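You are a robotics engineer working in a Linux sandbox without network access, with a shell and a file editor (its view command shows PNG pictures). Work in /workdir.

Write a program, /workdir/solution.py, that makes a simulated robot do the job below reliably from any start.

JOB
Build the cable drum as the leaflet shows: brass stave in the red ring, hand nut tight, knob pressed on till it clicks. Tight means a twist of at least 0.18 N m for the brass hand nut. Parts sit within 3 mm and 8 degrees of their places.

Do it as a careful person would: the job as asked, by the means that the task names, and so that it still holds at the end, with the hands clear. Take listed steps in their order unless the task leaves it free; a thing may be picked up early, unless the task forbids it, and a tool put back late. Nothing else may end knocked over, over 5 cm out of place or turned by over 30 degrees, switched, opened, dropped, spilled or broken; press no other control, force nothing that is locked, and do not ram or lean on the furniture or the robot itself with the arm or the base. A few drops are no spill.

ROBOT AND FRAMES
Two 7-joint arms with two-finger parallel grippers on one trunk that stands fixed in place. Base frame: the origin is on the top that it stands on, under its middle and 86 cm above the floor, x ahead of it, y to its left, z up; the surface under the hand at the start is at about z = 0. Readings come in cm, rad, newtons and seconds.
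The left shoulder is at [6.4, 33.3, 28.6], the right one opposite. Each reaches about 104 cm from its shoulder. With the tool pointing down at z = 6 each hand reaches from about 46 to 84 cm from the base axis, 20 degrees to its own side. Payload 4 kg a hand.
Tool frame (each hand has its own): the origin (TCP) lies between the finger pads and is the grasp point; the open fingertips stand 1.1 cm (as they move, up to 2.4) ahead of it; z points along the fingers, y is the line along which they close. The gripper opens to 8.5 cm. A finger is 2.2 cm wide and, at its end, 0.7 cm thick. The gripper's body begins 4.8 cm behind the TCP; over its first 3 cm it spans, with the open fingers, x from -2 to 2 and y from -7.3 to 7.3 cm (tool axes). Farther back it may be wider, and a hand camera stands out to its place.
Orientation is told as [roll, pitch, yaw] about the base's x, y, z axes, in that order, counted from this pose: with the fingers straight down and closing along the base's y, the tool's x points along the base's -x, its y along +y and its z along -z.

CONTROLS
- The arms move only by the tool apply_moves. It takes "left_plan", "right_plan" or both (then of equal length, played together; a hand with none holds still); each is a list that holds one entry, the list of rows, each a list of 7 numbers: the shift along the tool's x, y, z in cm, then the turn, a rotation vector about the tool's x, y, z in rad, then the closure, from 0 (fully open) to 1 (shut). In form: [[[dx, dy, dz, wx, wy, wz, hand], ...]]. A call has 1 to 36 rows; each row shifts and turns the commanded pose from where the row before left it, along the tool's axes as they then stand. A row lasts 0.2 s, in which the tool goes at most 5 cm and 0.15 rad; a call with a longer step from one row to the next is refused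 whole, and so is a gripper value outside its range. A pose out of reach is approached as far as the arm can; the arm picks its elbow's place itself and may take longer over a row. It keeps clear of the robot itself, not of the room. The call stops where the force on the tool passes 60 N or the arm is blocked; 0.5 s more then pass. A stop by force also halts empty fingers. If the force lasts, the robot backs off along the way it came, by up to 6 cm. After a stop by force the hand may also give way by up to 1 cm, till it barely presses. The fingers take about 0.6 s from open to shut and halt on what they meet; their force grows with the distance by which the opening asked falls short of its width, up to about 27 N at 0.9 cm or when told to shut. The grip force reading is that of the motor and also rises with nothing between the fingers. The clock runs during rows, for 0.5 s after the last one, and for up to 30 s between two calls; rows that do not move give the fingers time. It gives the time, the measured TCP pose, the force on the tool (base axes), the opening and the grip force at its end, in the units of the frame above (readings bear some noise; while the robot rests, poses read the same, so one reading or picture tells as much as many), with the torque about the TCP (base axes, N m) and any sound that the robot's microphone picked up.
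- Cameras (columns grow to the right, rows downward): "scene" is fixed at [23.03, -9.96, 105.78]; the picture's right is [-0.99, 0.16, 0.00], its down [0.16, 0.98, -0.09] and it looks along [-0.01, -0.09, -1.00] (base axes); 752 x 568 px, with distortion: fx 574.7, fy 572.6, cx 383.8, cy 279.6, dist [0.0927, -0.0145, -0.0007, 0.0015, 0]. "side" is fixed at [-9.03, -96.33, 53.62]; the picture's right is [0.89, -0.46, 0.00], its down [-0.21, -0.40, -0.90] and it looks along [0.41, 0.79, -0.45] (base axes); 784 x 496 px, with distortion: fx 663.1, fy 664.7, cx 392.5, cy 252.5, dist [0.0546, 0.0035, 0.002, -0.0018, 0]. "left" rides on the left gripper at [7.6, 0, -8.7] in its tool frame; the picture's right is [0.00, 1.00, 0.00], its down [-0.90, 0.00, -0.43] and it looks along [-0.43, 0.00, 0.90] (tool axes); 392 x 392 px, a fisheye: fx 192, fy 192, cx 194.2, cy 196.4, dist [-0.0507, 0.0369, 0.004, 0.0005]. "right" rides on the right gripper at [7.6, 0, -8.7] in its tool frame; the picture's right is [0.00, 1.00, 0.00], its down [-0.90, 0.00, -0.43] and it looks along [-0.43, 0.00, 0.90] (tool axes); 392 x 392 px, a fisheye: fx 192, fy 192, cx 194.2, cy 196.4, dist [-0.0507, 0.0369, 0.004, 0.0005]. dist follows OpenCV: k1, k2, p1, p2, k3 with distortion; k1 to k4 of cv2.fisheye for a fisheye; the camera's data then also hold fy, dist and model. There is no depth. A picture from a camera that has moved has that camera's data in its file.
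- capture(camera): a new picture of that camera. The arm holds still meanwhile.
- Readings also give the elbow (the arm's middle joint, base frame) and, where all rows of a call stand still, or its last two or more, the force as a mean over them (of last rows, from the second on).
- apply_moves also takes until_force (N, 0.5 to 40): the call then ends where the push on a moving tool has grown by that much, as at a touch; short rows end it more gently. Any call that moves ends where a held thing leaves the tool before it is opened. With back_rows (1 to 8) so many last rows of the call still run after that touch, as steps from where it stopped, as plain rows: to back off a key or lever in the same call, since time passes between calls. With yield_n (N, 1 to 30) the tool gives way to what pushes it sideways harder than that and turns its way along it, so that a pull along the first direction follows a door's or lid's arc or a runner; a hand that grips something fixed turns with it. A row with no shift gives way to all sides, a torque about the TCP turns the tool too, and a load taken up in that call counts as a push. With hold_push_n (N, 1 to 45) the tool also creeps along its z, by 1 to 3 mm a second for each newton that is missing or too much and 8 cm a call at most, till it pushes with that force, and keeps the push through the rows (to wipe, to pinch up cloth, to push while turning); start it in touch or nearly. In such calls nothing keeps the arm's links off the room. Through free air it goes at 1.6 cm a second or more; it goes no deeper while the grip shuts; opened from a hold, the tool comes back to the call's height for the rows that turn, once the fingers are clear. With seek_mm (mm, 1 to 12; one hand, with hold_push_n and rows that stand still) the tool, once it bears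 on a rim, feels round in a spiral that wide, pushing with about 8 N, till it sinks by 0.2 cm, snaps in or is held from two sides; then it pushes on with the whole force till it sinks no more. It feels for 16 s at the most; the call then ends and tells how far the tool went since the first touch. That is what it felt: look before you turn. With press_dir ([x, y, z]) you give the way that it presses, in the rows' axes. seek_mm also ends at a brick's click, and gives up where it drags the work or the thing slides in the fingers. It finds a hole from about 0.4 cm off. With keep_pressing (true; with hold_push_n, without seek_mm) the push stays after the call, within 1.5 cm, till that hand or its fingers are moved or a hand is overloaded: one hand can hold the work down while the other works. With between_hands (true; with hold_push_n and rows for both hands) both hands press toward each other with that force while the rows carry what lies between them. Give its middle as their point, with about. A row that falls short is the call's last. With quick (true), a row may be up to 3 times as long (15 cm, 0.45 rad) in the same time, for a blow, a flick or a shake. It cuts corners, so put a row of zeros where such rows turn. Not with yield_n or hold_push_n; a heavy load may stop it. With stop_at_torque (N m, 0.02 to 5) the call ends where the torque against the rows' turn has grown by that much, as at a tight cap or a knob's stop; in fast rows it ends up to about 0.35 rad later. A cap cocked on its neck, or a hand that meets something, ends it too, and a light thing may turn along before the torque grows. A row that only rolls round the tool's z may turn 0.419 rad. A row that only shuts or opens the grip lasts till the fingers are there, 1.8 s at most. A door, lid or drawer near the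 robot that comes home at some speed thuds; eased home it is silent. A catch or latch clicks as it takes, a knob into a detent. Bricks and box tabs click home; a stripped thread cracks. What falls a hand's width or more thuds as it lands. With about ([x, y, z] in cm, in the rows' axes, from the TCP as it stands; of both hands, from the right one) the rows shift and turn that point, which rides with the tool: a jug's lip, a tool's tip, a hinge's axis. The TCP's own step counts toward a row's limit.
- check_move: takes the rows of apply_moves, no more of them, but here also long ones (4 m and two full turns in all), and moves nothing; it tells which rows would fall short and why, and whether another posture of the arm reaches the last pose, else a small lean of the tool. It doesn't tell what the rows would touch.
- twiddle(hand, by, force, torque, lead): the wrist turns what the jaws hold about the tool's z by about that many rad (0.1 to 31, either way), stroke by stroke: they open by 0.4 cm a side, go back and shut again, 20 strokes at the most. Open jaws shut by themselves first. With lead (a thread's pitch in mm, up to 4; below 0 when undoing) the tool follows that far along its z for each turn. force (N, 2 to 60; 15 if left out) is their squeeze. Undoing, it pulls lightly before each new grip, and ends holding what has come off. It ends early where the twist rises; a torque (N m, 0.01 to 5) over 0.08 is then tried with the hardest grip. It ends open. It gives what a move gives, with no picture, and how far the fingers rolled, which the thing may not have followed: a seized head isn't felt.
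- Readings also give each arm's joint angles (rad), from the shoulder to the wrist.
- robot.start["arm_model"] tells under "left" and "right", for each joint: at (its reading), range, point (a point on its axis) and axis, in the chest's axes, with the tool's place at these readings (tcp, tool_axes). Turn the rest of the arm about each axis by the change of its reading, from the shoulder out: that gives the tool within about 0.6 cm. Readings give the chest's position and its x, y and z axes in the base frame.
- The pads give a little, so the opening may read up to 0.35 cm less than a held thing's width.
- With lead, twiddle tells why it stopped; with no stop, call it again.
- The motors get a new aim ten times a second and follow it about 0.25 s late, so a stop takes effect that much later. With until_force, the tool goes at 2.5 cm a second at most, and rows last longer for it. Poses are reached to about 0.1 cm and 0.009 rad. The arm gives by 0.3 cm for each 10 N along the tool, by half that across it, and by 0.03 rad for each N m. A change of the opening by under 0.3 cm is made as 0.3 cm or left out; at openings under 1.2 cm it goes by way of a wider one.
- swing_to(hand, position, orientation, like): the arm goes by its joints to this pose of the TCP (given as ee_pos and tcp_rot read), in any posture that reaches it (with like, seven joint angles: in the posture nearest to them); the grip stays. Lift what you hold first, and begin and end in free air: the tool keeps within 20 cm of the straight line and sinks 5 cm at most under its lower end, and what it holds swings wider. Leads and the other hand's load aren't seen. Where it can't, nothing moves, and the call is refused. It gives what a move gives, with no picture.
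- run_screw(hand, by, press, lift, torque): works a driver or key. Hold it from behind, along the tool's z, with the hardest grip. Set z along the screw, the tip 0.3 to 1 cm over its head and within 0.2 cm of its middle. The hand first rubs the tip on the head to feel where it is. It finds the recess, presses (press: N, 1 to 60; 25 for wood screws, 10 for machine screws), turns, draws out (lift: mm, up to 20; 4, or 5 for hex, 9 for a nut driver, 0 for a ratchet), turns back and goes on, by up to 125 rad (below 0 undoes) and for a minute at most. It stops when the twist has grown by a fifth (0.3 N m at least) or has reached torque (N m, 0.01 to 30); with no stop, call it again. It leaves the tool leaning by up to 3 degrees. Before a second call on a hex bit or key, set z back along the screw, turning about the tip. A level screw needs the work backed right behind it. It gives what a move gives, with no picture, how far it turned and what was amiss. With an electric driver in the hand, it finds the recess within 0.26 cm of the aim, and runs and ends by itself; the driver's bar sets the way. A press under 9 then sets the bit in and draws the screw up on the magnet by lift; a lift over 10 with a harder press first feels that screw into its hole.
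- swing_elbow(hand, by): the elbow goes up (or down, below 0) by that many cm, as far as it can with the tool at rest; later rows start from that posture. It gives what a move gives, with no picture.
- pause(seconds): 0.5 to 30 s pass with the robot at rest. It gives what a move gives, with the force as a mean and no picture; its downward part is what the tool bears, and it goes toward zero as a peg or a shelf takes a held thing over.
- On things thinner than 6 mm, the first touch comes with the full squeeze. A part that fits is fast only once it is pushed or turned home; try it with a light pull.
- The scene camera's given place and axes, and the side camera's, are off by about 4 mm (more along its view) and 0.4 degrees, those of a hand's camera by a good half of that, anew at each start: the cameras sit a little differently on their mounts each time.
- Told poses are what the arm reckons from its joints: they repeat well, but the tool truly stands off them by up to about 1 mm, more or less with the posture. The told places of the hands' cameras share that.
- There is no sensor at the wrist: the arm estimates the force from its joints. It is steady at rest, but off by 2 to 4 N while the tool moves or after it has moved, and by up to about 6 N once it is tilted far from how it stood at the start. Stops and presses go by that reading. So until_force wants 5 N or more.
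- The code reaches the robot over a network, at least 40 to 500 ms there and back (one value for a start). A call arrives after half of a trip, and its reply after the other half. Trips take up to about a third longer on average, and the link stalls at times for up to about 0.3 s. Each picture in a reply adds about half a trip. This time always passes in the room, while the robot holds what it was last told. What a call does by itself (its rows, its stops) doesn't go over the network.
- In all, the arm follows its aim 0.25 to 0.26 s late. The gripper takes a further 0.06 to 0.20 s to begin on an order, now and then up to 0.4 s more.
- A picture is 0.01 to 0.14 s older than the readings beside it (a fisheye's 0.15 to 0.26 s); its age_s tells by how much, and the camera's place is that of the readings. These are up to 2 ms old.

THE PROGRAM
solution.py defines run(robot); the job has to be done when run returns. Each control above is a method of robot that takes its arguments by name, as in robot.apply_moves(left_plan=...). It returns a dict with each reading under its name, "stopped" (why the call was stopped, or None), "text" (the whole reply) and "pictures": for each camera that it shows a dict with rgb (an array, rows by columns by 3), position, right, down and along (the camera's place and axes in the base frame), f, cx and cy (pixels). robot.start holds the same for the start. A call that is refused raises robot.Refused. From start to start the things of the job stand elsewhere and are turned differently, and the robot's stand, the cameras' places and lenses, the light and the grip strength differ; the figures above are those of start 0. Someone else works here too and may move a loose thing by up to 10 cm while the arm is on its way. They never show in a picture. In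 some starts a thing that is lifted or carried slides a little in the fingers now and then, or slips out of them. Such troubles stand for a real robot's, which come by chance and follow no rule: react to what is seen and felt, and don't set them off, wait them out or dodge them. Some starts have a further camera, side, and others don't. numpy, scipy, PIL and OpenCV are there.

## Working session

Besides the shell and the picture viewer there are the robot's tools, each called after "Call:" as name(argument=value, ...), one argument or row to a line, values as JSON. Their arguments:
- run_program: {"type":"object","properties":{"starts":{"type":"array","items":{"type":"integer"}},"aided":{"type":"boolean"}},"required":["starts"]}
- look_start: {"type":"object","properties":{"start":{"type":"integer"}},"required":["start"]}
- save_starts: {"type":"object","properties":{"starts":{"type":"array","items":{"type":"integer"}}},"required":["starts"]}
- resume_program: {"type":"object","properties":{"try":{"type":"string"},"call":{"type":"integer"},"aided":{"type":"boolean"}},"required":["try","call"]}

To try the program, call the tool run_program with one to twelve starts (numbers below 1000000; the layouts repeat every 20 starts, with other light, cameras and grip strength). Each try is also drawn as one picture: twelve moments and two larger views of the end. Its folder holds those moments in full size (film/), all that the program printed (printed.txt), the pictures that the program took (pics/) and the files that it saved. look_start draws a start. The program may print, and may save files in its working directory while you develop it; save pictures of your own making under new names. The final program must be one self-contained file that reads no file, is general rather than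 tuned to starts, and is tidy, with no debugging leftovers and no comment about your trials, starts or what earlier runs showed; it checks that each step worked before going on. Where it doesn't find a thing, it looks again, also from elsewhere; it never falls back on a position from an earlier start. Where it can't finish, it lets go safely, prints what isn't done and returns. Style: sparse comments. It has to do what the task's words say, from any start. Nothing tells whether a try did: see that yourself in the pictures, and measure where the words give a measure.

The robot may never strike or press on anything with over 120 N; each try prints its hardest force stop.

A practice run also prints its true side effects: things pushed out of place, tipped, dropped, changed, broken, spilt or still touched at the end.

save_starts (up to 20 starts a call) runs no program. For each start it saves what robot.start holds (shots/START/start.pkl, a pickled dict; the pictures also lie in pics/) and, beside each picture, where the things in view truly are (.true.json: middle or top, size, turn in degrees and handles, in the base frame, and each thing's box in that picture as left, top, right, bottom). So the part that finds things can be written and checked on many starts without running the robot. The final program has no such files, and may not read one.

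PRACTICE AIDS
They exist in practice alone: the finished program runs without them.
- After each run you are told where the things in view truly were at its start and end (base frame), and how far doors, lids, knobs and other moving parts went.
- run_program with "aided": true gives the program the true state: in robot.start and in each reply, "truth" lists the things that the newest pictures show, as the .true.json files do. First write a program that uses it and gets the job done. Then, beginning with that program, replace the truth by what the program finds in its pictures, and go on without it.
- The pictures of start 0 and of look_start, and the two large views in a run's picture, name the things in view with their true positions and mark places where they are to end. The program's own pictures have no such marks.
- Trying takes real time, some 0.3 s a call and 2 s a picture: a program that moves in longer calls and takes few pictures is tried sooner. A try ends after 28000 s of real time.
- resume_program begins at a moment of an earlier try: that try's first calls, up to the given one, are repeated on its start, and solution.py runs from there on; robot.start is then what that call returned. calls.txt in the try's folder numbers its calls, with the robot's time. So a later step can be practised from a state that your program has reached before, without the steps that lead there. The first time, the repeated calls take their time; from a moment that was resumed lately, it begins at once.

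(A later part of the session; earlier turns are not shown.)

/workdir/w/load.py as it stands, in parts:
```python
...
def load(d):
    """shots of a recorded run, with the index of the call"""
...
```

Call:
run_program(
  starts=[0,2,4,7,9,13,16,19],
  aided=true,
)

```text
start 0: the program ran to its end; ended at 354 s after 126 calls; force stops 0; side effects: none; picture: runs/021_start0/film.png
truly, at the start (base frame, cm): flanged drum shaft middle [32.2, -15.1, 7.4], turned 31.0 degrees; brass stave middle [28.6, 4.5, 4.5], turned -90.0 degrees; silver stave middle [28.6, -1.3, 4.5], turned -90.0 degrees; silver stave middle [22.6, 10.3, 4.5], turned -90.0 degrees; silver stave middle [22.6, 4.5, 4.5], turned -90.0 degrees; silver stave middle [22.6, -1.3, 4.5], turned -90.0 degrees; silver stave middle [28.6, 10.3, 4.5], turned -90.0 degrees; long sleeve middle [22.6, -30.7, 3.5], turned -90.0 degrees; top flange middle [38.1, 4.5, 2.1], turned -90.0 degrees; red ball bearing middle [26.1, -47.4, 0.5], turned 111.0 degrees; blue collar middle [22.5, -36.1, 1.7], turned 70.0 degrees; drum sprocket middle [29.1, -33.5, 1.7], turned -90.0 degrees; orange crank arm middle [37.1, -49.9, 1.5], turned 47.0 degrees; thick washer middle [29.1, -42.0, 2.0], turned -90.0 degrees; brass hand nut middle [35.6, -40.5, 1.8], turned 90.0 degrees; black crank knob middle [40.2, -29.1, 2.8], turned 59.0 degrees
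truly, at the end (base frame, cm): flanged drum shaft middle [32.2, -15.1, 7.4], turned 31.0 degrees; brass stave middle [28.6, 4.5, 4.5], turned -90.0 degrees; silver stave middle [28.6, -1.3, 4.5], turned -90.0 degrees; silver stave middle [22.6, 10.3, 4.5], turned -90.0 degrees; silver stave middle [22.6, 4.5, 4.5], turned -90.0 degrees; silver stave middle [42.0, -22.6, 0.7], turned 180.0 degrees; silver stave middle [28.6, 10.3, 4.5], turned -90.0 degrees; long sleeve middle [22.6, -30.7, 3.5], turned -90.0 degrees; top flange middle [38.1, 4.5, 2.1], turned -90.0 degrees; red ball bearing middle [26.1, -47.4, 0.5], turned 111.0 degrees; blue collar middle [22.5, -36.1, 1.7], turned 70.0 degrees; drum sprocket middle [29.1, -33.5, 1.7], turned -90.0 degrees; orange crank arm middle [37.1, -49.9, 1.5], turned 47.0 degrees; thick washer middle [29.1, -42.0, 2.0], turned -90.0 degrees; brass hand nut middle [35.6, -40.5, 1.8], turned 90.0 degrees; black crank knob middle [40.2, -29.1, 2.8], turned 59.0 degrees
the silver stave is not where it was
silver stave angle 0 lean 45 asked [0. 7.] went [ 0. -0.] F [[0.5, -2.7, -0.7], [-1.5, -2.1, 0.2]]
silver stave angle 0.8 lean 15 asked [ 5.  -4.9] went [-0. -0.] F [[-0.3, 0.2, -0.2], [-0.7, 2.1, -1.3]]
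recount 52 s []
5 notes; 
calls 126 sim 353.9 real 1032 robot 865

start 2: the program ran to its end; ended at 410 s after 150 calls; force stops 0; side effects: none; picture: runs/021_start2/film.png
truly, at the start (base frame, cm): flanged drum shaft middle [32.6, 28.6, 7.4], turned -130.0 degrees; brass stave middle [51.3, 40.1, 4.5], turned -128.0 degrees; silver stave middle [47.8, 35.5, 4.5], turned -128.0 degrees; silver stave middle [50.1, 48.3, 4.5], turned -128.0 degrees; silver stave middle [46.6, 43.8, 4.5], turned -128.0 degrees; silver stave middle [43.0, 39.2, 4.5], turned -128.0 degrees; silver stave middle [54.9, 44.7, 4.5], turned -128.0 degrees; long sleeve middle [23.0, 26.8, 1.3], turned -11.0 degrees; top flange middle [58.3, 24.8, 2.1], turned 144.0 degrees; red ball bearing middle [17.9, 15.3, 1.5], turned -137.0 degrees; blue collar middle [12.5, 8.9, 1.7], turned -160.0 degrees; drum sprocket middle [30.1, 14.3, 1.7], turned 138.0 degrees; orange crank arm middle [23.2, -3.0, 2.5], turned 66.0 degrees; thick washer middle [18.4, 6.8, 2.0], turned -137.0 degrees; brass hand nut middle [12.9, -0.2, 0.8], turned -78.0 degrees; black crank knob middle [37.3, 7.6, 2.8], turned -25.0 degrees
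truly, at the end (base frame, cm): flanged drum shaft middle [45.9, 24.7, 7.4], turned -53.0 degrees; brass stave middle [51.3, 40.1, 4.5], turned -128.0 degrees; silver stave middle [47.8, 35.5, 4.5], turned -128.0 degrees; silver stave middle [50.2, 48.4, 4.5], turned -128.0 degrees; silver stave middle [46.6, 43.8, 4.5], turned -128.0 degrees; silver stave middle [37.5, 49.1, 0.7], turned -157.0 degrees; silver stave middle [54.9, 44.7, 4.5], turned -128.0 degrees; long sleeve middle [23.0, 26.8, 1.3], turned -11.0 degrees; top flange middle [58.4, 24.9, 2.1], turned 144.0 degrees; red ball bearing middle [17.9, 15.3, 1.5], turned -137.0 degrees; blue collar middle [12.5, 8.9, 1.7], turned -160.0 degrees; drum sprocket middle [30.1, 14.3, 1.7], turned 138.0 degrees; orange crank arm middle [23.2, -3.0, 2.5], turned 66.0 degrees; thick washer middle [18.4, 6.8, 2.0], turned -137.0 degrees; brass hand nut middle [12.9, -0.2, 0.8], turned -78.0 degrees; black crank knob middle [37.3, 7.6, 2.8], turned -25.0 degrees
solution.py:2402: RuntimeWarning: invalid value encountered in arccos
  print(body.name,'angle',angle,'lean %.0f'%np.degrees(np.arccos(-tool[2,2])),'asked',planned[1][:2].round(1),'went',(new.middle-part.middle)[:2].round(1),'F',F); part=new
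silver stave angle 0 lean nan asked [-2.6  6.5] went [-0.  -0.1] F [[-0.7, 1.6, -0.4], [-0.1, -0.3, -0.9]]
the silver stave is not where it was
silver stave angle 0.8 lean 45 asked [2.7 6.5] went [-0.  0.] F [[0.7, 1.7, -0.7], [1.9, 0.9, -3.0]]
recount 44 s []
6 notes; 
calls 150 sim 410.0 real 1201 robot 1075

start 4: the program ran to its end; ended at 382 s after 136 calls; force stops 0; side effects: none; picture: runs/021_start4/film.png
truly, at the start (base frame, cm): flanged drum shaft middle [35.4, 28.1, 7.4], turned -126.0 degrees; brass stave middle [49.8, 42.4, 4.5], turned -126.0 degrees; silver stave middle [46.4, 37.7, 4.5], turned -126.0 degrees; silver stave middle [48.3, 50.6, 4.5], turned -126.0 degrees; silver stave middle [44.9, 45.9, 4.5], turned -126.0 degrees; silver stave middle [41.5, 41.2, 4.5], turned -126.0 degrees; silver stave middle [53.2, 47.1, 4.5], turned -126.0 degrees; long sleeve middle [21.6, 19.6, 3.5], turned -133.0 degrees; top flange middle [57.5, 36.8, 2.1], turned -126.0 degrees; red ball bearing middle [21.1, -0.9, 1.3], turned 70.0 degrees; blue collar middle [32.3, 1.3, 1.7], turned 85.0 degrees; drum sprocket middle [24.4, 13.1, 1.7], turned -133.0 degrees; orange crank arm middle [15.5, 17.2, 2.5], turned 132.0 degrees; thick washer middle [18.6, 6.9, 2.0], turned -133.0 degrees; brass hand nut middle [11.7, 1.0, 0.8], turned -174.0 degrees; black crank knob middle [40.1, 16.0, 1.5], turned -83.0 degrees
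truly, at the end (base frame, cm): flanged drum shaft middle [35.4, 28.1, 7.4], turned -126.0 degrees; brass stave middle [49.8, 42.4, 4.5], turned -126.0 degrees; silver stave middle [46.4, 37.7, 4.5], turned -126.0 degrees; silver stave middle [48.3, 50.6, 4.5], turned -126.0 degrees; silver stave middle [44.9, 45.9, 4.5], turned -126.0 degrees; silver stave middle [48.7, 21.9, 0.7], turned 129.0 degrees; silver stave middle [53.2, 47.1, 4.5], turned -126.0 degrees; long sleeve middle [21.6, 19.6, 3.5], turned -133.0 degrees; top flange middle [57.5, 36.8, 2.1], turned -126.0 degrees; red ball bearing middle [21.1, -0.9, 1.3], turned 70.0 degrees; blue collar middle [32.3, 1.3, 1.7], turned 85.0 degrees; drum sprocket middle [24.4, 13.1, 1.7], turned -133.0 degrees; orange crank arm middle [15.5, 17.2, 2.5], turned 132.0 degrees; thick washer middle [18.6, 6.9, 2.0], turned -133.0 degrees; brass hand nut middle [11.7, 1.0, 0.8], turned -174.0 degrees; black crank knob middle [40.1, 16.0, 1.5], turned -83.0 degrees
solution.py:2402: RuntimeWarning: invalid value encountered in arccos
  print(body.name,'angle',angle,'lean %.0f'%np.degrees(np.arccos(-tool[2,2])),'asked',planned[1][:2].round(1),'went',(new.middle-part.middle)[:2].round(1),'F',F); part=new
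silver stave angle 0 lean nan asked [-5.5 -4.3] went [-0.6 -0.6] F [[1.1, -0.9, 1.6], [1.9, -0.4, 0.4]]
the silver stave is not where it was
silver stave angle 0.8 lean 45 asked [-0.8 -7. ] went [-0.1  0.1] F [[1.5, 0.5, 0.8], [0.5, 0.3, 3.2]]
recount 43 s []
6 notes; 
calls 136 sim 381.9 real 1182 robot 1020

start 7: the program ran to its end; ended at 146 s after 57 calls; force stops 0; side effects: none; picture: runs/021_start7/film.png
truly, at the start (base frame, cm): flanged drum shaft middle [30.5, -15.9, 7.4], turned -178.0 degrees; brass stave middle [30.7, 3.7, 4.5], turned -92.0 degrees; silver stave middle [30.5, -2.1, 4.5], turned -92.0 degrees; silver stave middle [24.9, 9.7, 4.5], turned -92.0 degrees; silver stave middle [24.7, 3.9, 4.5], turned -92.0 degrees; silver stave middle [24.5, -1.9, 4.5], turned -92.0 degrees; silver stave middle [30.9, 9.5, 4.5], turned -92.0 degrees; long sleeve middle [23.4, -26.5, 1.3], turned -170.0 degrees; top flange middle [40.2, 3.4, 2.1], turned -92.0 degrees; red ball bearing middle [19.5, -46.4, 1.5], turned -53.0 degrees; blue collar middle [34.7, -48.1, 1.2], turned -119.0 degrees; drum sprocket middle [22.6, -37.9, 1.7], turned 170.0 degrees; orange crank arm middle [40.5, -42.5, 2.9], turned -48.0 degrees; thick washer middle [27.8, -44.5, 2.0], turned -79.0 degrees; brass hand nut middle [26.4, -50.3, 0.8], turned -137.0 degrees; black crank knob middle [26.5, -25.7, 1.5], turned 10.0 degrees
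truly, at the end (base frame, cm): flanged drum shaft middle [30.5, -15.9, 7.4], turned -178.0 degrees; brass stave middle [30.7, 3.7, 4.5], turned -92.0 degrees; silver stave middle [30.5, -2.1, 4.5], turned -92.0 degrees; silver stave middle [24.9, 9.7, 4.5], turned -92.0 degrees; silver stave middle [24.7, 3.9, 4.5], turned -92.0 degrees; silver stave middle [25.6, -9.2, 1.1], turned -76.0 degrees; silver stave middle [30.9, 9.5, 4.5], turned -92.0 degrees; long sleeve middle [23.4, -26.5, 1.3], turned -170.0 degrees; top flange middle [40.2, 3.4, 2.1], turned -92.0 degrees; red ball bearing middle [19.5, -46.4, 1.5], turned -53.0 degrees; blue collar middle [34.7, -48.1, 1.2], turned -119.0 degrees; drum sprocket middle [22.6, -37.9, 1.7], turned 170.0 degrees; orange crank arm middle [40.5, -42.5, 2.9], turned -48.0 degrees; thick washer middle [27.8, -44.5, 2.0], turned -79.0 degrees; brass hand nut middle [26.4, -50.3, 0.8], turned -137.0 degrees; black crank knob middle [26.5, -25.7, 1.5], turned 10.0 degrees

  File "solution.py", line 2305, in new
    r=old(s,*a,**k)
  File "solution.py", line 1979, in make_room
    return self.lay_down()
           ~~~~~~~~~~~~~^^
  File "solution.py", line 1951, in lay_down
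    self.go_to_first(hand, [posture])
    ~~~~~~~~~~~~~~~~^^^^^^^^^^^^^^^^^
  File "solution.py", line 1345, in go_to_first
    hand.travel(self.obstacles(hand) + [UNSEEN], posture)
    ~~~~~~~~~~~^^^^^^^^^^^^^^^^^^^^^^^^^^^^^^^^^^^^^^^^^^
  File "solution.py", line 1271, in travel
    raise Trouble(f'the arm was stopped on its way: {stopped}')
<run_path>.Trouble: the arm was stopped on its way: stopped (right hand): the held thing left the tool; the commanded pose is now the measured one

3 notes; 
calls 57 sim 145.5 real 449 robot 331

start 9: the program ran to its end; ended at 343 s after 132 calls; force stops 0; side effects: none; picture: runs/021_start9/film.png
truly, at the start (base frame, cm): flanged drum shaft middle [34.0, 28.0, 7.4], turned 82.0 degrees; brass stave middle [49.8, 41.7, 4.5], turned -133.0 degrees; silver stave middle [45.9, 37.5, 4.5], turned -133.0 degrees; silver stave middle [49.3, 50.1, 4.5], turned -133.0 degrees; silver stave middle [45.4, 45.8, 4.5], turned -133.0 degrees; silver stave middle [41.5, 41.5, 4.5], turned -133.0 degrees; silver stave middle [53.7, 46.0, 4.5], turned -133.0 degrees; long sleeve middle [22.6, 18.9, 3.5], turned -135.0 degrees; top flange middle [57.7, 24.5, 1.9], turned -42.0 degrees; red ball bearing middle [18.5, 14.8, 1.5], turned -135.0 degrees; blue collar middle [33.3, -3.4, 1.3], turned 39.0 degrees; drum sprocket middle [25.2, 12.3, 1.7], turned -135.0 degrees; orange crank arm middle [18.2, -1.5, 1.5], turned -64.0 degrees; thick washer middle [19.2, 6.3, 2.0], turned -135.0 degrees; brass hand nut middle [29.0, 5.5, 1.8], turned -132.0 degrees; black crank knob middle [36.5, 7.2, 2.8], turned -32.0 degrees
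truly, at the end (base frame, cm): flanged drum shaft middle [34.0, 28.0, 7.4], turned 82.0 degrees; brass stave middle [49.8, 41.7, 4.5], turned -133.0 degrees; silver stave middle [45.9, 37.5, 4.5], turned -133.0 degrees; silver stave middle [49.3, 50.1, 4.5], turned -133.0 degrees; silver stave middle [45.4, 45.8, 4.5], turned -133.0 degrees; silver stave middle [41.7, 14.5, 0.7], turned 167.0 degrees; silver stave middle [53.7, 46.0, 4.5], turned -133.0 degrees; long sleeve middle [22.6, 18.9, 3.5], turned -135.0 degrees; top flange middle [57.7, 24.5, 1.9], turned -42.0 degrees; red ball bearing middle [18.5, 14.8, 1.5], turned -135.0 degrees; blue collar middle [33.3, -3.4, 1.3], turned 39.0 degrees; drum sprocket middle [25.2, 12.3, 1.7], turned -135.0 degrees; orange crank arm middle [18.2, -1.5, 1.5], turned -64.0 degrees; thick washer middle [19.2, 6.3, 2.0], turned -135.0 degrees; brass hand nut middle [29.0, 5.5, 1.8], turned -132.0 degrees; black crank knob middle [36.5, 7.2, 2.8], turned -32.0 degrees
solution.py:2402: RuntimeWarning: invalid value encountered in arccos
  print(body.name,'angle',angle,'lean %.0f'%np.degrees(np.arccos(-tool[2,2])),'asked',planned[1][:2].round(1),'went',(new.middle-part.middle)[:2].round(1),'F',F); part=new
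silver stave angle 0 lean nan asked [1.5 6.8] went [0.  0.2] F [[-1.4, 2.1, 0.4], [-0.4, 1.7, -1.2]]
the silver stave is not where it was
silver stave angle 0.8 lean 45 asked [5.9 3.7] went [-0.1 -0. ] F [[1.4, 0.5, -1.7], [-1.2, 2.9, 0.4]]
recount 48 s []
5 notes; 
calls 132 sim 342.4 real 1090 robot 917

start 13: the program ran to its end; ended at 281 s after 117 calls; force stops 0; side effects: none; picture: runs/021_start13/film.png
truly, at the start (base frame, cm): flanged drum shaft middle [36.1, 26.7, 7.4], turned 146.0 degrees; brass stave middle [50.2, 39.6, 4.5], turned -135.0 degrees; silver stave middle [46.0, 35.5, 4.5], turned -135.0 degrees; silver stave middle [50.1, 47.9, 4.5], turned -135.0 degrees; silver stave middle [45.9, 43.9, 4.5], turned -135.0 degrees; silver stave middle [41.8, 39.8, 4.5], turned -135.0 degrees; silver stave middle [54.3, 43.7, 4.5], turned -135.0 degrees; long sleeve middle [27.0, 23.9, 1.3], turned 136.0 degrees; top flange middle [58.9, 24.8, 2.1], turned -54.0 degrees; red ball bearing middle [12.7, 11.8, 1.5], turned -49.0 degrees; blue collar middle [12.3, 3.1, 0.7], turned -43.0 degrees; drum sprocket middle [25.2, 12.3, 1.7], turned -135.0 degrees; orange crank arm middle [33.0, 1.8, 3.3], turned -135.0 degrees; thick washer middle [19.2, 6.3, 2.0], turned -135.0 degrees; brass hand nut middle [28.3, -4.5, 1.8], turned -163.0 degrees; black crank knob middle [33.2, 19.5, 1.8], turned 134.0 degrees
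truly, at the end (base frame, cm): flanged drum shaft middle [36.1, 26.7, 7.4], turned 146.0 degrees; brass stave middle [50.2, 39.6, 4.5], turned -135.0 degrees; silver stave middle [46.0, 35.5, 4.5], turned -135.0 degrees; silver stave middle [50.1, 47.9, 4.5], turned -135.0 degrees; silver stave middle [45.9, 43.9, 4.5], turned -135.0 degrees; silver stave middle [41.8, 39.8, 4.5], turned -135.0 degrees; silver stave middle [54.3, 43.7, 4.5], turned -135.0 degrees; long sleeve middle [27.0, 23.9, 1.3], turned 136.0 degrees; top flange middle [58.9, 24.8, 2.1], turned -54.0 degrees; red ball bearing middle [12.7, 11.8, 1.5], turned -49.0 degrees; blue collar middle [12.3, 3.1, 0.7], turned -43.0 degrees; drum sprocket middle [25.2, 12.3, 1.7], turned -135.0 degrees; orange crank arm middle [33.0, 1.8, 3.3], turned -135.0 degrees; thick washer middle [47.1, 22.0, 0.2], turned 14.0 degrees; brass hand nut middle [28.3, -4.5, 1.8], turned -163.0 degrees; black crank knob middle [33.2, 19.5, 1.8], turned 134.0 degrees
washer angle 0 lean 0 asked [-6.1 -3.4] went [-0.3 -0.2] F [[0.7, 0.1, 0.4], [0.1, -0.4, -1.2]]
the washer is not where it was
washer angle 0.8 lean 45 asked [-6.2 -3.3] went [-0.1  0.1] F [[1.1, -0.7, 1.7], [1.7, 0.5, -1.4]]
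recount 32 s []
6 notes; 
calls 117 sim 281.2 real 907 robot 779

start 16: the program ran to its end; ended at 350 s after 136 calls; force stops 0; side effects: none; picture: runs/021_start16/film.png
truly, at the start (base frame, cm): flanged drum shaft middle [38.0, 25.4, 7.4], turned 67.0 degrees; brass stave middle [50.7, 42.0, 4.5], turned -138.0 degrees; silver stave middle [46.3, 38.1, 4.5], turned -138.0 degrees; silver stave middle [51.0, 50.4, 4.5], turned -138.0 degrees; silver stave middle [46.7, 46.5, 4.5], turned -138.0 degrees; silver stave middle [42.3, 42.6, 4.5], turned -138.0 degrees; silver stave middle [55.0, 45.9, 4.5], turned -138.0 degrees; long sleeve middle [28.7, 17.1, 3.5], turned -17.0 degrees; top flange middle [61.3, 28.1, 1.9], turned 35.0 degrees; red ball bearing middle [15.7, 17.6, 1.3], turned 90.0 degrees; blue collar middle [34.2, 1.5, 1.7], turned 134.0 degrees; drum sprocket middle [25.2, 12.3, 1.7], turned -135.0 degrees; orange crank arm middle [19.3, -3.6, 2.0], turned -129.0 degrees; thick washer middle [19.2, 6.3, 2.0], turned -135.0 degrees; brass hand nut middle [24.7, -6.6, 0.8], turned 75.0 degrees; black crank knob middle [40.2, 14.9, 1.4], turned -60.0 degrees
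truly, at the end (base frame, cm): flanged drum shaft middle [38.0, 25.4, 7.4], turned 67.0 degrees; brass stave middle [50.7, 42.0, 4.5], turned -138.0 degrees; silver stave middle [46.3, 38.1, 4.5], turned -138.0 degrees; silver stave middle [51.0, 50.4, 4.5], turned -138.0 degrees; silver stave middle [46.7, 46.5, 4.5], turned -138.0 degrees; silver stave middle [34.8, 51.4, 0.7], turned -169.0 degrees; silver stave middle [55.0, 45.9, 4.5], turned -138.0 degrees; long sleeve middle [28.7, 17.1, 3.5], turned -17.0 degrees; top flange middle [61.3, 28.1, 1.9], turned 35.0 degrees; red ball bearing middle [15.7, 17.6, 1.3], turned 90.0 degrees; blue collar middle [34.2, 1.5, 1.7], turned 134.0 degrees; drum sprocket middle [25.2, 12.3, 1.7], turned -135.0 degrees; orange crank arm middle [19.3, -3.6, 2.0], turned -129.0 degrees; thick washer middle [19.2, 6.3, 2.0], turned -135.0 degrees; brass hand nut middle [24.7, -6.6, 0.8], turned 75.0 degrees; black crank knob middle [40.2, 14.9, 1.4], turned -60.0 degrees
silver stave angle 0 lean 0 asked [-1.7  6.8] went [-0.2 -0.1] F [[-0.5, -0.1, 1.8], [-0.6, -0.1, -0.5]]
the silver stave is not where it was
silver stave angle 0.8 lean 45 asked [-4.  -5.8] went [0.2 0. ] F [[-1.1, 0.2, -0.8], [0.6, -0.2, -0.3]]
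recount 46 s []
6 notes; 
calls 136 sim 350.1 real 1109 robot 936

start 19: the program ran to its end; ended at 334 s after 132 calls; force stops 0; side effects: none; picture: runs/021_start19/film.png
truly, at the start (base frame, cm): flanged drum shaft middle [37.6, 25.3, 7.4], turned 23.0 degrees; brass stave middle [49.0, 42.4, 4.5], turned -138.0 degrees; silver stave middle [44.7, 38.5, 4.5], turned -138.0 degrees; silver stave middle [49.3, 50.7, 4.5], turned -138.0 degrees; silver stave middle [45.0, 46.9, 4.5], turned -138.0 degrees; silver stave middle [40.7, 43.0, 4.5], turned -138.0 degrees; silver stave middle [53.3, 46.3, 4.5], turned -138.0 degrees; long sleeve middle [27.6, 23.7, 1.3], turned 135.0 degrees; top flange middle [55.3, 35.3, 2.1], turned -138.0 degrees; red ball bearing middle [12.3, 1.5, 0.5], turned -52.0 degrees; blue collar middle [9.2, 11.2, 1.3], turned -170.0 degrees; drum sprocket middle [30.3, 14.3, 1.7], turned -139.0 degrees; orange crank arm middle [22.1, 9.2, 2.5], turned -169.0 degrees; thick washer middle [19.2, 6.3, 2.0], turned -135.0 degrees; brass hand nut middle [18.4, -2.1, 0.8], turned 23.0 degrees; black crank knob middle [40.0, 16.4, 1.5], turned 5.0 degrees
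truly, at the end (base frame, cm): flanged drum shaft middle [37.6, 25.3, 7.4], turned 23.0 degrees; brass stave middle [49.0, 42.4, 4.5], turned -138.0 degrees; silver stave middle [44.7, 38.5, 4.5], turned -138.0 degrees; silver stave middle [49.3, 50.7, 4.5], turned -138.0 degrees; silver stave middle [45.0, 46.9, 4.5], turned -138.0 degrees; silver stave middle [40.7, 43.0, 4.5], turned -138.0 degrees; silver stave middle [53.3, 46.3, 4.5], turned -138.0 degrees; long sleeve middle [27.6, 23.7, 1.3], turned 135.0 degrees; top flange middle [55.3, 35.3, 2.1], turned -138.0 degrees; red ball bearing middle [12.3, 1.5, 0.5], turned -52.0 degrees; blue collar middle [9.2, 11.2, 1.3], turned -170.0 degrees; drum sprocket middle [30.3, 14.3, 1.7], turned -139.0 degrees; orange crank arm middle [22.1, 9.2, 2.5], turned -169.0 degrees; thick washer middle [19.2, 6.3, 2.0], turned -135.0 degrees; brass hand nut middle [18.4, -2.1, 0.8], turned 23.0 degrees; black crank knob middle [35.1, 51.2, 1.5], turned 156.0 degrees
the knob is not where it was
knob angle 0 lean 45 asked [-5.9 -3.8] went [0.1 0.1] F [[1.1, 0.1, -0.3], [1.1, -0.8, 0.6]]
knob angle 0.8 lean 0 asked [2.2 6.7] went [-0.1 -0. ] F [[0.2, 0.4, 2.8], [0.0, -1.5, 0.1]]
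recount 30 s []
6 notes; 
calls 132 sim 333.6 real 1018 robot 907
```

```bash
cd /workdir; cut -c1-170 runs/021_start2/dev.txt | tail -n +9 | head -50; python3 - <<'E'
import pickle,numpy as np
for s in (9,13):
    st,log=pickle.load(open(f'/workdir/runs/021_start{s}/rec.pkl','rb'))
    for i,(n,kw,o) in enumerate(log):
        if kw.get('until_force')==6:
            for n,kw,o in log[i:i+3]: print(s,n,{k:v for k,v in kw.items() if 'plan' not in k},len(kw['left_plan'][0]),o['left_ee_pos'],o['left_wrist_force'],o['stopped'])
E
```

```text
[58]  find sprocket 0.36 [29.96 14.3   1.65] | err [-0.14 -0.   -0.05] tilt 0.0/0 dyaw 0.1 9
[58]  find knob 0.43 [37.22  7.61  2.79] | err [-0.08  0.01 -0.01] tilt 0.0/0 9
[58]  find sleeve 0.49 [22.86 26.83  1.29] | err [-0.14  0.03 -0.01] tilt 90.0/90 9
[58] stock done; hand left mount [ 0.02 -0.11  0.15] t 132.7
[58] MAKE ROOM silver stave
[58] TAKE silver stave [42.93 39.19  4.5 ] tilt 0 cost 0.4 lean 0 w 1.4/3.2 left t 132.7
[63]  part d [ 0.01  0.   -0.  ] merit 0.39 sup 0.66 | err [-0.06 -0.01 -0.  ] tilt 0.0/0
[66]  part d [ 0.03  0.01 -0.  ] merit 0.40 sup 0.65 | err [-0.03 -0.01 -0.  ] tilt 0.0/0
[70]  held gap 1.4
[82]  find silver stave 0.33 [37.49 49.1   0.69] | err [-0.01 -0.   -0.01] tilt 90.0/90 2
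[88]  find silver stave 0.33 [37.52 49.1   0.69] | err [ 0.02  0.   -0.01] tilt 90.0/90 4
[88] FOUND silver stave [37.52 49.1   0.69] from [37.84 49.33  2.32] | err [ 0.02  0.   -0.01] tilt 90.0/90
[92]  part d [ 0.03 -0.01 -0.  ] merit 0.30 sup 0.47 | err [ 0.04 -0.   -0.01] tilt 90.0/90
[95]  part d [-0.14 -0.02 -0.  ] merit 0.35 sup 0.55 | err [-0.09 -0.02 -0.01] tilt 90.0/90
[104]  find silver stave 0.37 [37.48 49.03  0.69] | err [-0.02 -0.07 -0.01] tilt 90.0/90 2
[110]  find silver stave 0.35 [37.49 49.04  0.69] | err [-0.01 -0.06 -0.01] tilt 90.0/90 4
[110] FOUND silver stave [37.49 49.04  0.69] from [34.83 55.59  0.69] | err [-0.01 -0.06 -0.01] tilt 90.0/90
[114] TROUBLE the silver stave is not where it was (merit 0.00 gap 0.0)
[121]  find silver stave 0.33 [37.46 49.04  0.69] | err [-0.04 -0.06 -0.01] tilt 90.0/90 2
[127]  find silver stave 0.34 [37.47 49.05  0.69] | err [-0.03 -0.05 -0.01] tilt 90.0/90 4
[127] FOUND silver stave [37.47 49.05  0.69] from [37.49 49.04  0.69] | err [-0.03 -0.05 -0.01] tilt 90.0/90
[131]  part d [ 0.02 -0.06 -0.  ] merit 0.49 sup 0.62 | err [-0.07  0.01  0.  ] tilt 0.0/0
[134]  part d [-0.04  0.03 -0.  ] merit 0.57 sup 0.62 | err [-0.13  0.   -0.05] tilt 0.0/0 dyaw -0.0
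[137]  part d [ 0.02 -0.01 -0.  ] merit 0.66 sup 0.78 | err [-0.05  0.1  -0.02] tilt 0.0/0
[140]  part d [-0.06  0.04 -0.  ] merit 0.43 sup 0.61 | err [-0.1  0.1  0. ] tilt 0.0/0
[143]  part d [-0.03 -0.05 -0.  ] merit 0.54 sup 0.69 | err [-0.01  0.03 -0.  ] tilt 0.0/0
[146]  part d [0.01 0.01 0.  ] merit 0.48 sup 0.68 | err [-0.13  0.01 -0.05] tilt 0.0/0 dyaw 0.6
[149]  part d [-0.01 -0.04 -0.  ] merit 0.37 sup 0.45 | err [-0.09 -0.02 -0.01] tilt 0.0/0
9 apply_moves {'until_force': 6} 19 [41.76, 14.23, 3.72] [-1.4, 2.1, 0.4] stopped in row 19 (left hand): the force on the tool changed by as much as was asked; the commanded pose now lies on the row's line, as far along as the tool got
9 apply_moves {'until_force': 24} 14 [43.31, 21.03, 3.68] [-0.4, 1.7, -1.2] None
9 apply_moves {} 8 [43.23, 21.06, 14.14] [0.0, 0.6, -1.2] None
13 apply_moves {'until_force': 6} 19 [47.48, 22.17, 2.8] [0.7, 0.1, 0.4] stopped in row 19 (left hand): the force on the tool changed by as much as was asked; the commanded pose now lies on the row's line, as far along as the tool got
13 apply_moves {'until_force': 24} 14 [41.31, 18.81, 2.8] [0.1, -0.4, -1.2] None
13 apply_moves {} 8 [41.33, 18.8, 13.26] [-0.8, 0.3, -1.2] None
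```

```bash
cd /workdir; cut -c1-170 runs/021_start2/dev.txt | head -6; grep -h "MOVED flanged\|DRUM" runs/0*/dev.txt /dev/null -H | cut -c1-170 | head -30; python3 - <<'E'
import pickle,numpy as np
st,log=pickle.load(open(f'/workdir/runs/021_start2/rec.pkl','rb'))
for i,(n,kw,o) in enumerate(log[:34]):
    T=[t for t in o.get('truth') or [] if 'shaft' in t['name']]
    print(i+1,n,o.get('time'),o.get('left_ee_pos'),o.get('left_wrist_force'),o.get('right_ee_pos'),o.get('heard'),T and (T[0]['centre'],T[0]['yaw'],T[0]['tilt']))
E
```

```text
[13] MOVED flanged drum shaft [32.6, 28.6, 7.4] -> [37.5, 22.7, 7.4] 0 tcp [31.16 27.41 19.77]
[30] DRUM GONE 0.13 | err [-4.91  5.32 -0.05] tilt 0.0/0 dyaw 1.3
[31] MOVED flanged drum shaft [37.5, 22.7, 7.4] -> [45.9, 24.7, 7.4] 0 tcp [29.63  6.49 14.06]
[58]  find top flange 0.56 [58.23 24.86  2.07] | err [-0.17 -0.04 -0.03] tilt 0.0/0 dyaw 0.0 9
[58]  find crank arm 0.45 [23.11 -3.02  2.45] | err [-0.09 -0.02 -0.05] tilt 0.0/0 dyaw 0.9 9
[58]  find collar 0.53 [12.43  9.01  1.68] | err [-0.07  0.11 -0.02] tilt 0.0/0 9
runs/010_start0/dev.txt:[56] MOVED flanged drum shaft [32.2, -15.1, 7.4] -> [37.6, -16.3, 7.4] 0 tcp [ 16.62 -30.04  25.49]
runs/010_start9/dev.txt:[10] MOVED flanged drum shaft [34.0, 28.0, 7.4] -> [26.5, 33.9, 7.4] 0 tcp [38.06 26.29 18.87]
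runs/012_start0/dev.txt:[410] MOVED flanged drum shaft [31.8, -16.1, 7.4] -> [31.2, -16.2, 7.4] 0 tcp [ 31.85 -16.75  16.52]
runs/012_start14/dev.txt:[269] DRUM FOUND moved 0.04 | err [ 0.09  0.01 -0.05] tilt 0.0/0 dyaw 0.4
runs/012_start14/dev.txt:[491] DRUM FOUND moved 0.07 | err [ 0.03 -0.01 -0.05] tilt 0.0/0 dyaw 0.4
runs/012_start14/dev.txt:[528] MOVED flanged drum shaft [35.8, 24.5, 7.4] -> [35.3, 24.8, 7.4] 0 tcp [35.38 24.28 16.52]
runs/012_start14/dev.txt:[557] DRUM FOUND moved 0.01 | err [ 0.   -0.01 -0.05] tilt 0.0/0 dyaw -0.8
runs/012_start18/dev.txt:[493] MOVED flanged drum shaft [34.0, 27.6, 7.4] -> [33.2, 28.0, 7.4] 0 tcp [33.49 27.47 16.66]
runs/012_start3/dev.txt:[535] MOVED flanged drum shaft [36.0, 19.0, 7.4] -> [35.2, 19.5, 7.4] 0 tcp [35.35 18.78 16.5 ]
runs/013_start22/dev.txt:[32] DRUM GONE 0.21 | err [-0.47 -0.1  -0.05] tilt 0.0/0 dyaw -0.3
runs/013_start22/dev.txt:[473] MOVED flanged drum shaft [31.7, 28.4, 7.4] -> [31.2, 28.3, 7.4] 0 tcp [31.56 28.3  14.05]
runs/013_start22/dev.txt:[504] MOVED flanged drum shaft [30.9, 28.2, 7.4] -> [30.4, 28.2, 7.4] 0 tcp [30.75 28.04 13.78]
runs/013_start33/dev.txt:[683] DRUM FOUND moved 0.04 | err [ 0.01 -0.01 -0.05] tilt 0.0/0 dyaw -0.2
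runs/014_start46/dev.txt:[395] DRUM FOUND moved 0.12 | err [ 0.02  0.02 -0.05] tilt 0.0/0 dyaw -0.3
runs/014_start53/dev.txt:[399] DRUM FOUND moved 0.05 | err [ 0.14 -0.03 -0.05] tilt 0.0/0 dyaw -0.4
runs/016_start80/dev.txt:[914] DRUM FOUND moved 0.05 | err [-0.04 -0.13 -0.05] tilt 0.0/0 dyaw -0.0
runs/016_start80/dev.txt:[1173] DRUM FOUND moved 0.07 | err [-0.02 -0.03 -0.05] tilt 0.0/0 dyaw -0.0
runs/016_start97/dev.txt:[361] DRUM FOUND moved 0.06 | err [ 0.   -0.02 -0.05] tilt 0.0/0 dyaw 0.1
runs/016_start97/dev.txt:[592] DRUM FOUND moved 0.05 | err [-0.05 -0.   -0.05] tilt 0.0/0 dyaw 0.1
runs/016_start99/dev.txt:[768] DRUM FOUND moved 0.10 | err [ 0.02  0.05 -0.05] tilt 0.0/0 dyaw -0.7
runs/021_start2/dev.txt:[13] MOVED flanged drum shaft [32.6, 28.6, 7.4] -> [37.5, 22.7, 7.4] 0 tcp [31.16 27.41 19.77]
runs/021_start2/dev.txt:[30] DRUM GONE 0.13 | err [-4.91  5.32 -0.05] tilt 0.0/0 dyaw 1.3
runs/021_start2/dev.txt:[31] MOVED flanged drum shaft [37.5, 22.7, 7.4] -> [45.9, 24.7, 7.4] 0 tcp [29.63  6.49 14.06]
1 swing_to 6.4 [41.83, 62.51, 27.51] [0.2, 0.1, -0.2] [12.58, -17.0, 35.97] None ([32.6, 28.6, 7.4], -130.0, 0)
2 swing_to 9.2 [41.83, 62.51, 27.51] [0.0, 0.1, -0.2] [-11.84, -24.27, 28.47] None ([32.6, 28.6, 7.4], -130.0, 0)
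3 apply_moves 12.9 [58.12, 30.55, 14.1] [-1.3, 0.2, -2.6] [-11.82, -24.22, 28.48] None ([32.6, 28.6, 7.4], -130.0, 0)
4 pause 14.3 [58.09, 30.54, 14.05] [-1.0, 0.3, -2.6] [-11.82, -24.22, 28.48] None ([32.6, 28.6, 7.4], -130.0, 0)
5 capture None None None None None ([32.6, 28.6, 7.4], -130.0, 0)
6 apply_moves 17.2 [48.44, 37.46, 13.98] [-1.0, 1.3, 0.6] [-11.82, -24.22, 28.48] None ([32.6, 28.6, 7.4], -130.0, 0)
7 pause 18.6 [48.44, 37.46, 14.0] [-0.9, 1.2, 0.6] [-11.82, -24.22, 28.48] None ([32.6, 28.6, 7.4], -130.0, 0)
8 capture None None None None None ([32.6, 28.6, 7.4], -130.0, 0)
9 swing_to 21.5 [34.84, 24.22, 15.02] [-0.1, 1.4, -1.4] [-11.82, -24.22, 28.48] None ([32.6, 28.6, 7.4], -130.0, 0)
10 pause 22.9 [34.94, 24.24, 15.06] [-1.3, 1.4, -1.7] [-11.82, -24.22, 28.48] None ([32.6, 28.6, 7.4], -130.0, 0)
11 capture None None None None None ([32.6, 28.6, 7.4], -130.0, 0)
12 apply_moves 26.4 [31.16, 27.41, 19.77] [-0.1, 0.1, -1.7] [-11.82, -24.22, 28.48] None ([32.6, 28.6, 7.4], -130.0, 0)
13 swing_to 37.4 [34.87, 31.48, 15.05] [-0.6, 0.6, -1.9] [-11.82, -24.22, 28.48] None ([37.5, 22.7, 7.4], -132.0, 0)
14 pause 38.8 [34.87, 31.48, 15.05] [-0.6, 0.6, -1.9] [-11.82, -24.22, 28.48] None ([37.5, 22.7, 7.4], -132.0, 0)
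15 capture None None None None None ([37.5, 22.7, 7.4], -132.0, 0)
16 apply_moves 43.9 [29.47, 27.88, 20.61] [-0.5, 1.6, -1.8] [-11.82, -24.22, 28.48] None ([37.5, 22.7, 7.4], -132.0, 0)
17 pause 45.2 [29.48, 27.89, 20.62] [-0.6, 1.6, -1.8] [-11.82, -24.22, 28.48] None ([37.5, 22.7, 7.4], -132.0, 0)
18 capture None None None None None ([37.5, 22.7, 7.4], -132.0, 0)
19 apply_moves 48.1 [24.54, 16.56, 14.68] [-1.0, 3.2, -1.6] [-11.82, -24.22, 28.47] None ([37.5, 22.7, 7.4], -132.0, 0)
20 pause 49.5 [24.56, 16.59, 14.7] [-1.0, 3.3, -1.6] [-11.82, -24.22, 28.48] None ([37.5, 22.7, 7.4], -132.0, 0)
21 capture None None None None None ([37.5, 22.7, 7.4], -132.0, 0)
22 apply_moves 53.0 [9.44, 3.03, 14.08] [-0.5, 0.8, -1.1] [-11.82, -24.22, 28.48] None ([37.5, 22.7, 7.4], -132.0, 0)
23 pause 54.4 [9.47, 3.04, 14.09] [0.1, 0.9, -1.1] [-11.82, -24.22, 28.48] None ([37.5, 22.7, 7.4], -132.0, 0)
24 capture None None None None None ([37.5, 22.7, 7.4], -132.0, 0)
25 apply_moves 57.6 [20.37, -3.94, 13.97] [-0.7, 1.9, -1.3] [-11.82, -24.22, 28.48] None ([37.5, 22.7, 7.4], -132.0, 0)
26 pause 59.0 [20.38, -3.95, 13.98] [-0.7, 1.8, -1.4] [-11.82, -24.22, 28.48] None ([37.5, 22.7, 7.4], -132.0, 0)
27 capture None None None None None ([37.5, 22.7, 7.4], -132.0, 0)
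28 swing_to 62.1 [29.68, 6.52, 14.11] [-0.8, 0.2, -2.0] [-11.82, -24.22, 28.48] None ([37.5, 22.7, 7.4], -132.0, 0)
29 pause 63.5 [29.63, 6.49, 14.06] [-0.7, 0.9, -2.2] [-11.82, -24.22, 28.48] None ([37.5, 22.7, 7.4], -132.0, 0)
30 capture None None None None None ([37.5, 22.7, 7.4], -132.0, 0)
31 apply_moves 68.0 [52.17, 33.82, 14.32] [-0.8, -0.6, -0.8] [-11.82, -24.22, 28.48] None ([45.9, 24.7, 7.4], -53.0, 0)
32 pause 69.4 [52.06, 33.81, 14.33] [-0.2, -0.3, -0.9] [-11.82, -24.22, 28.48] None ([45.9, 24.7, 7.4], -53.0, 0)
33 capture None None None None None ([45.9, 24.7, 7.4], -53.0, 0)
34 apply_moves 72.5 [42.29, 41.38, 14.29] [0.2, 0.3, -1.4] [-11.82, -24.22, 28.48] None ([45.9, 24.7, 7.4], -53.0, 0)
```

```bash
cd /workdir && ls && wc -l src/*
```

```text
cases
pics
runs
shots
snaps
solution.py
src
src_010
src_012
src_013
src_014
src_015
src_016
src_020
start0
w
   366 src/10_geom.py
    61 src/20_parts.py
   235 src/30_vision.py
   261 src/40_find.py
   211 src/50_arm.py
   161 src/60_hand.py
   310 src/70_bench.py
   245 src/80_grip.py
   410 src/90_job.py
  2260 total
```

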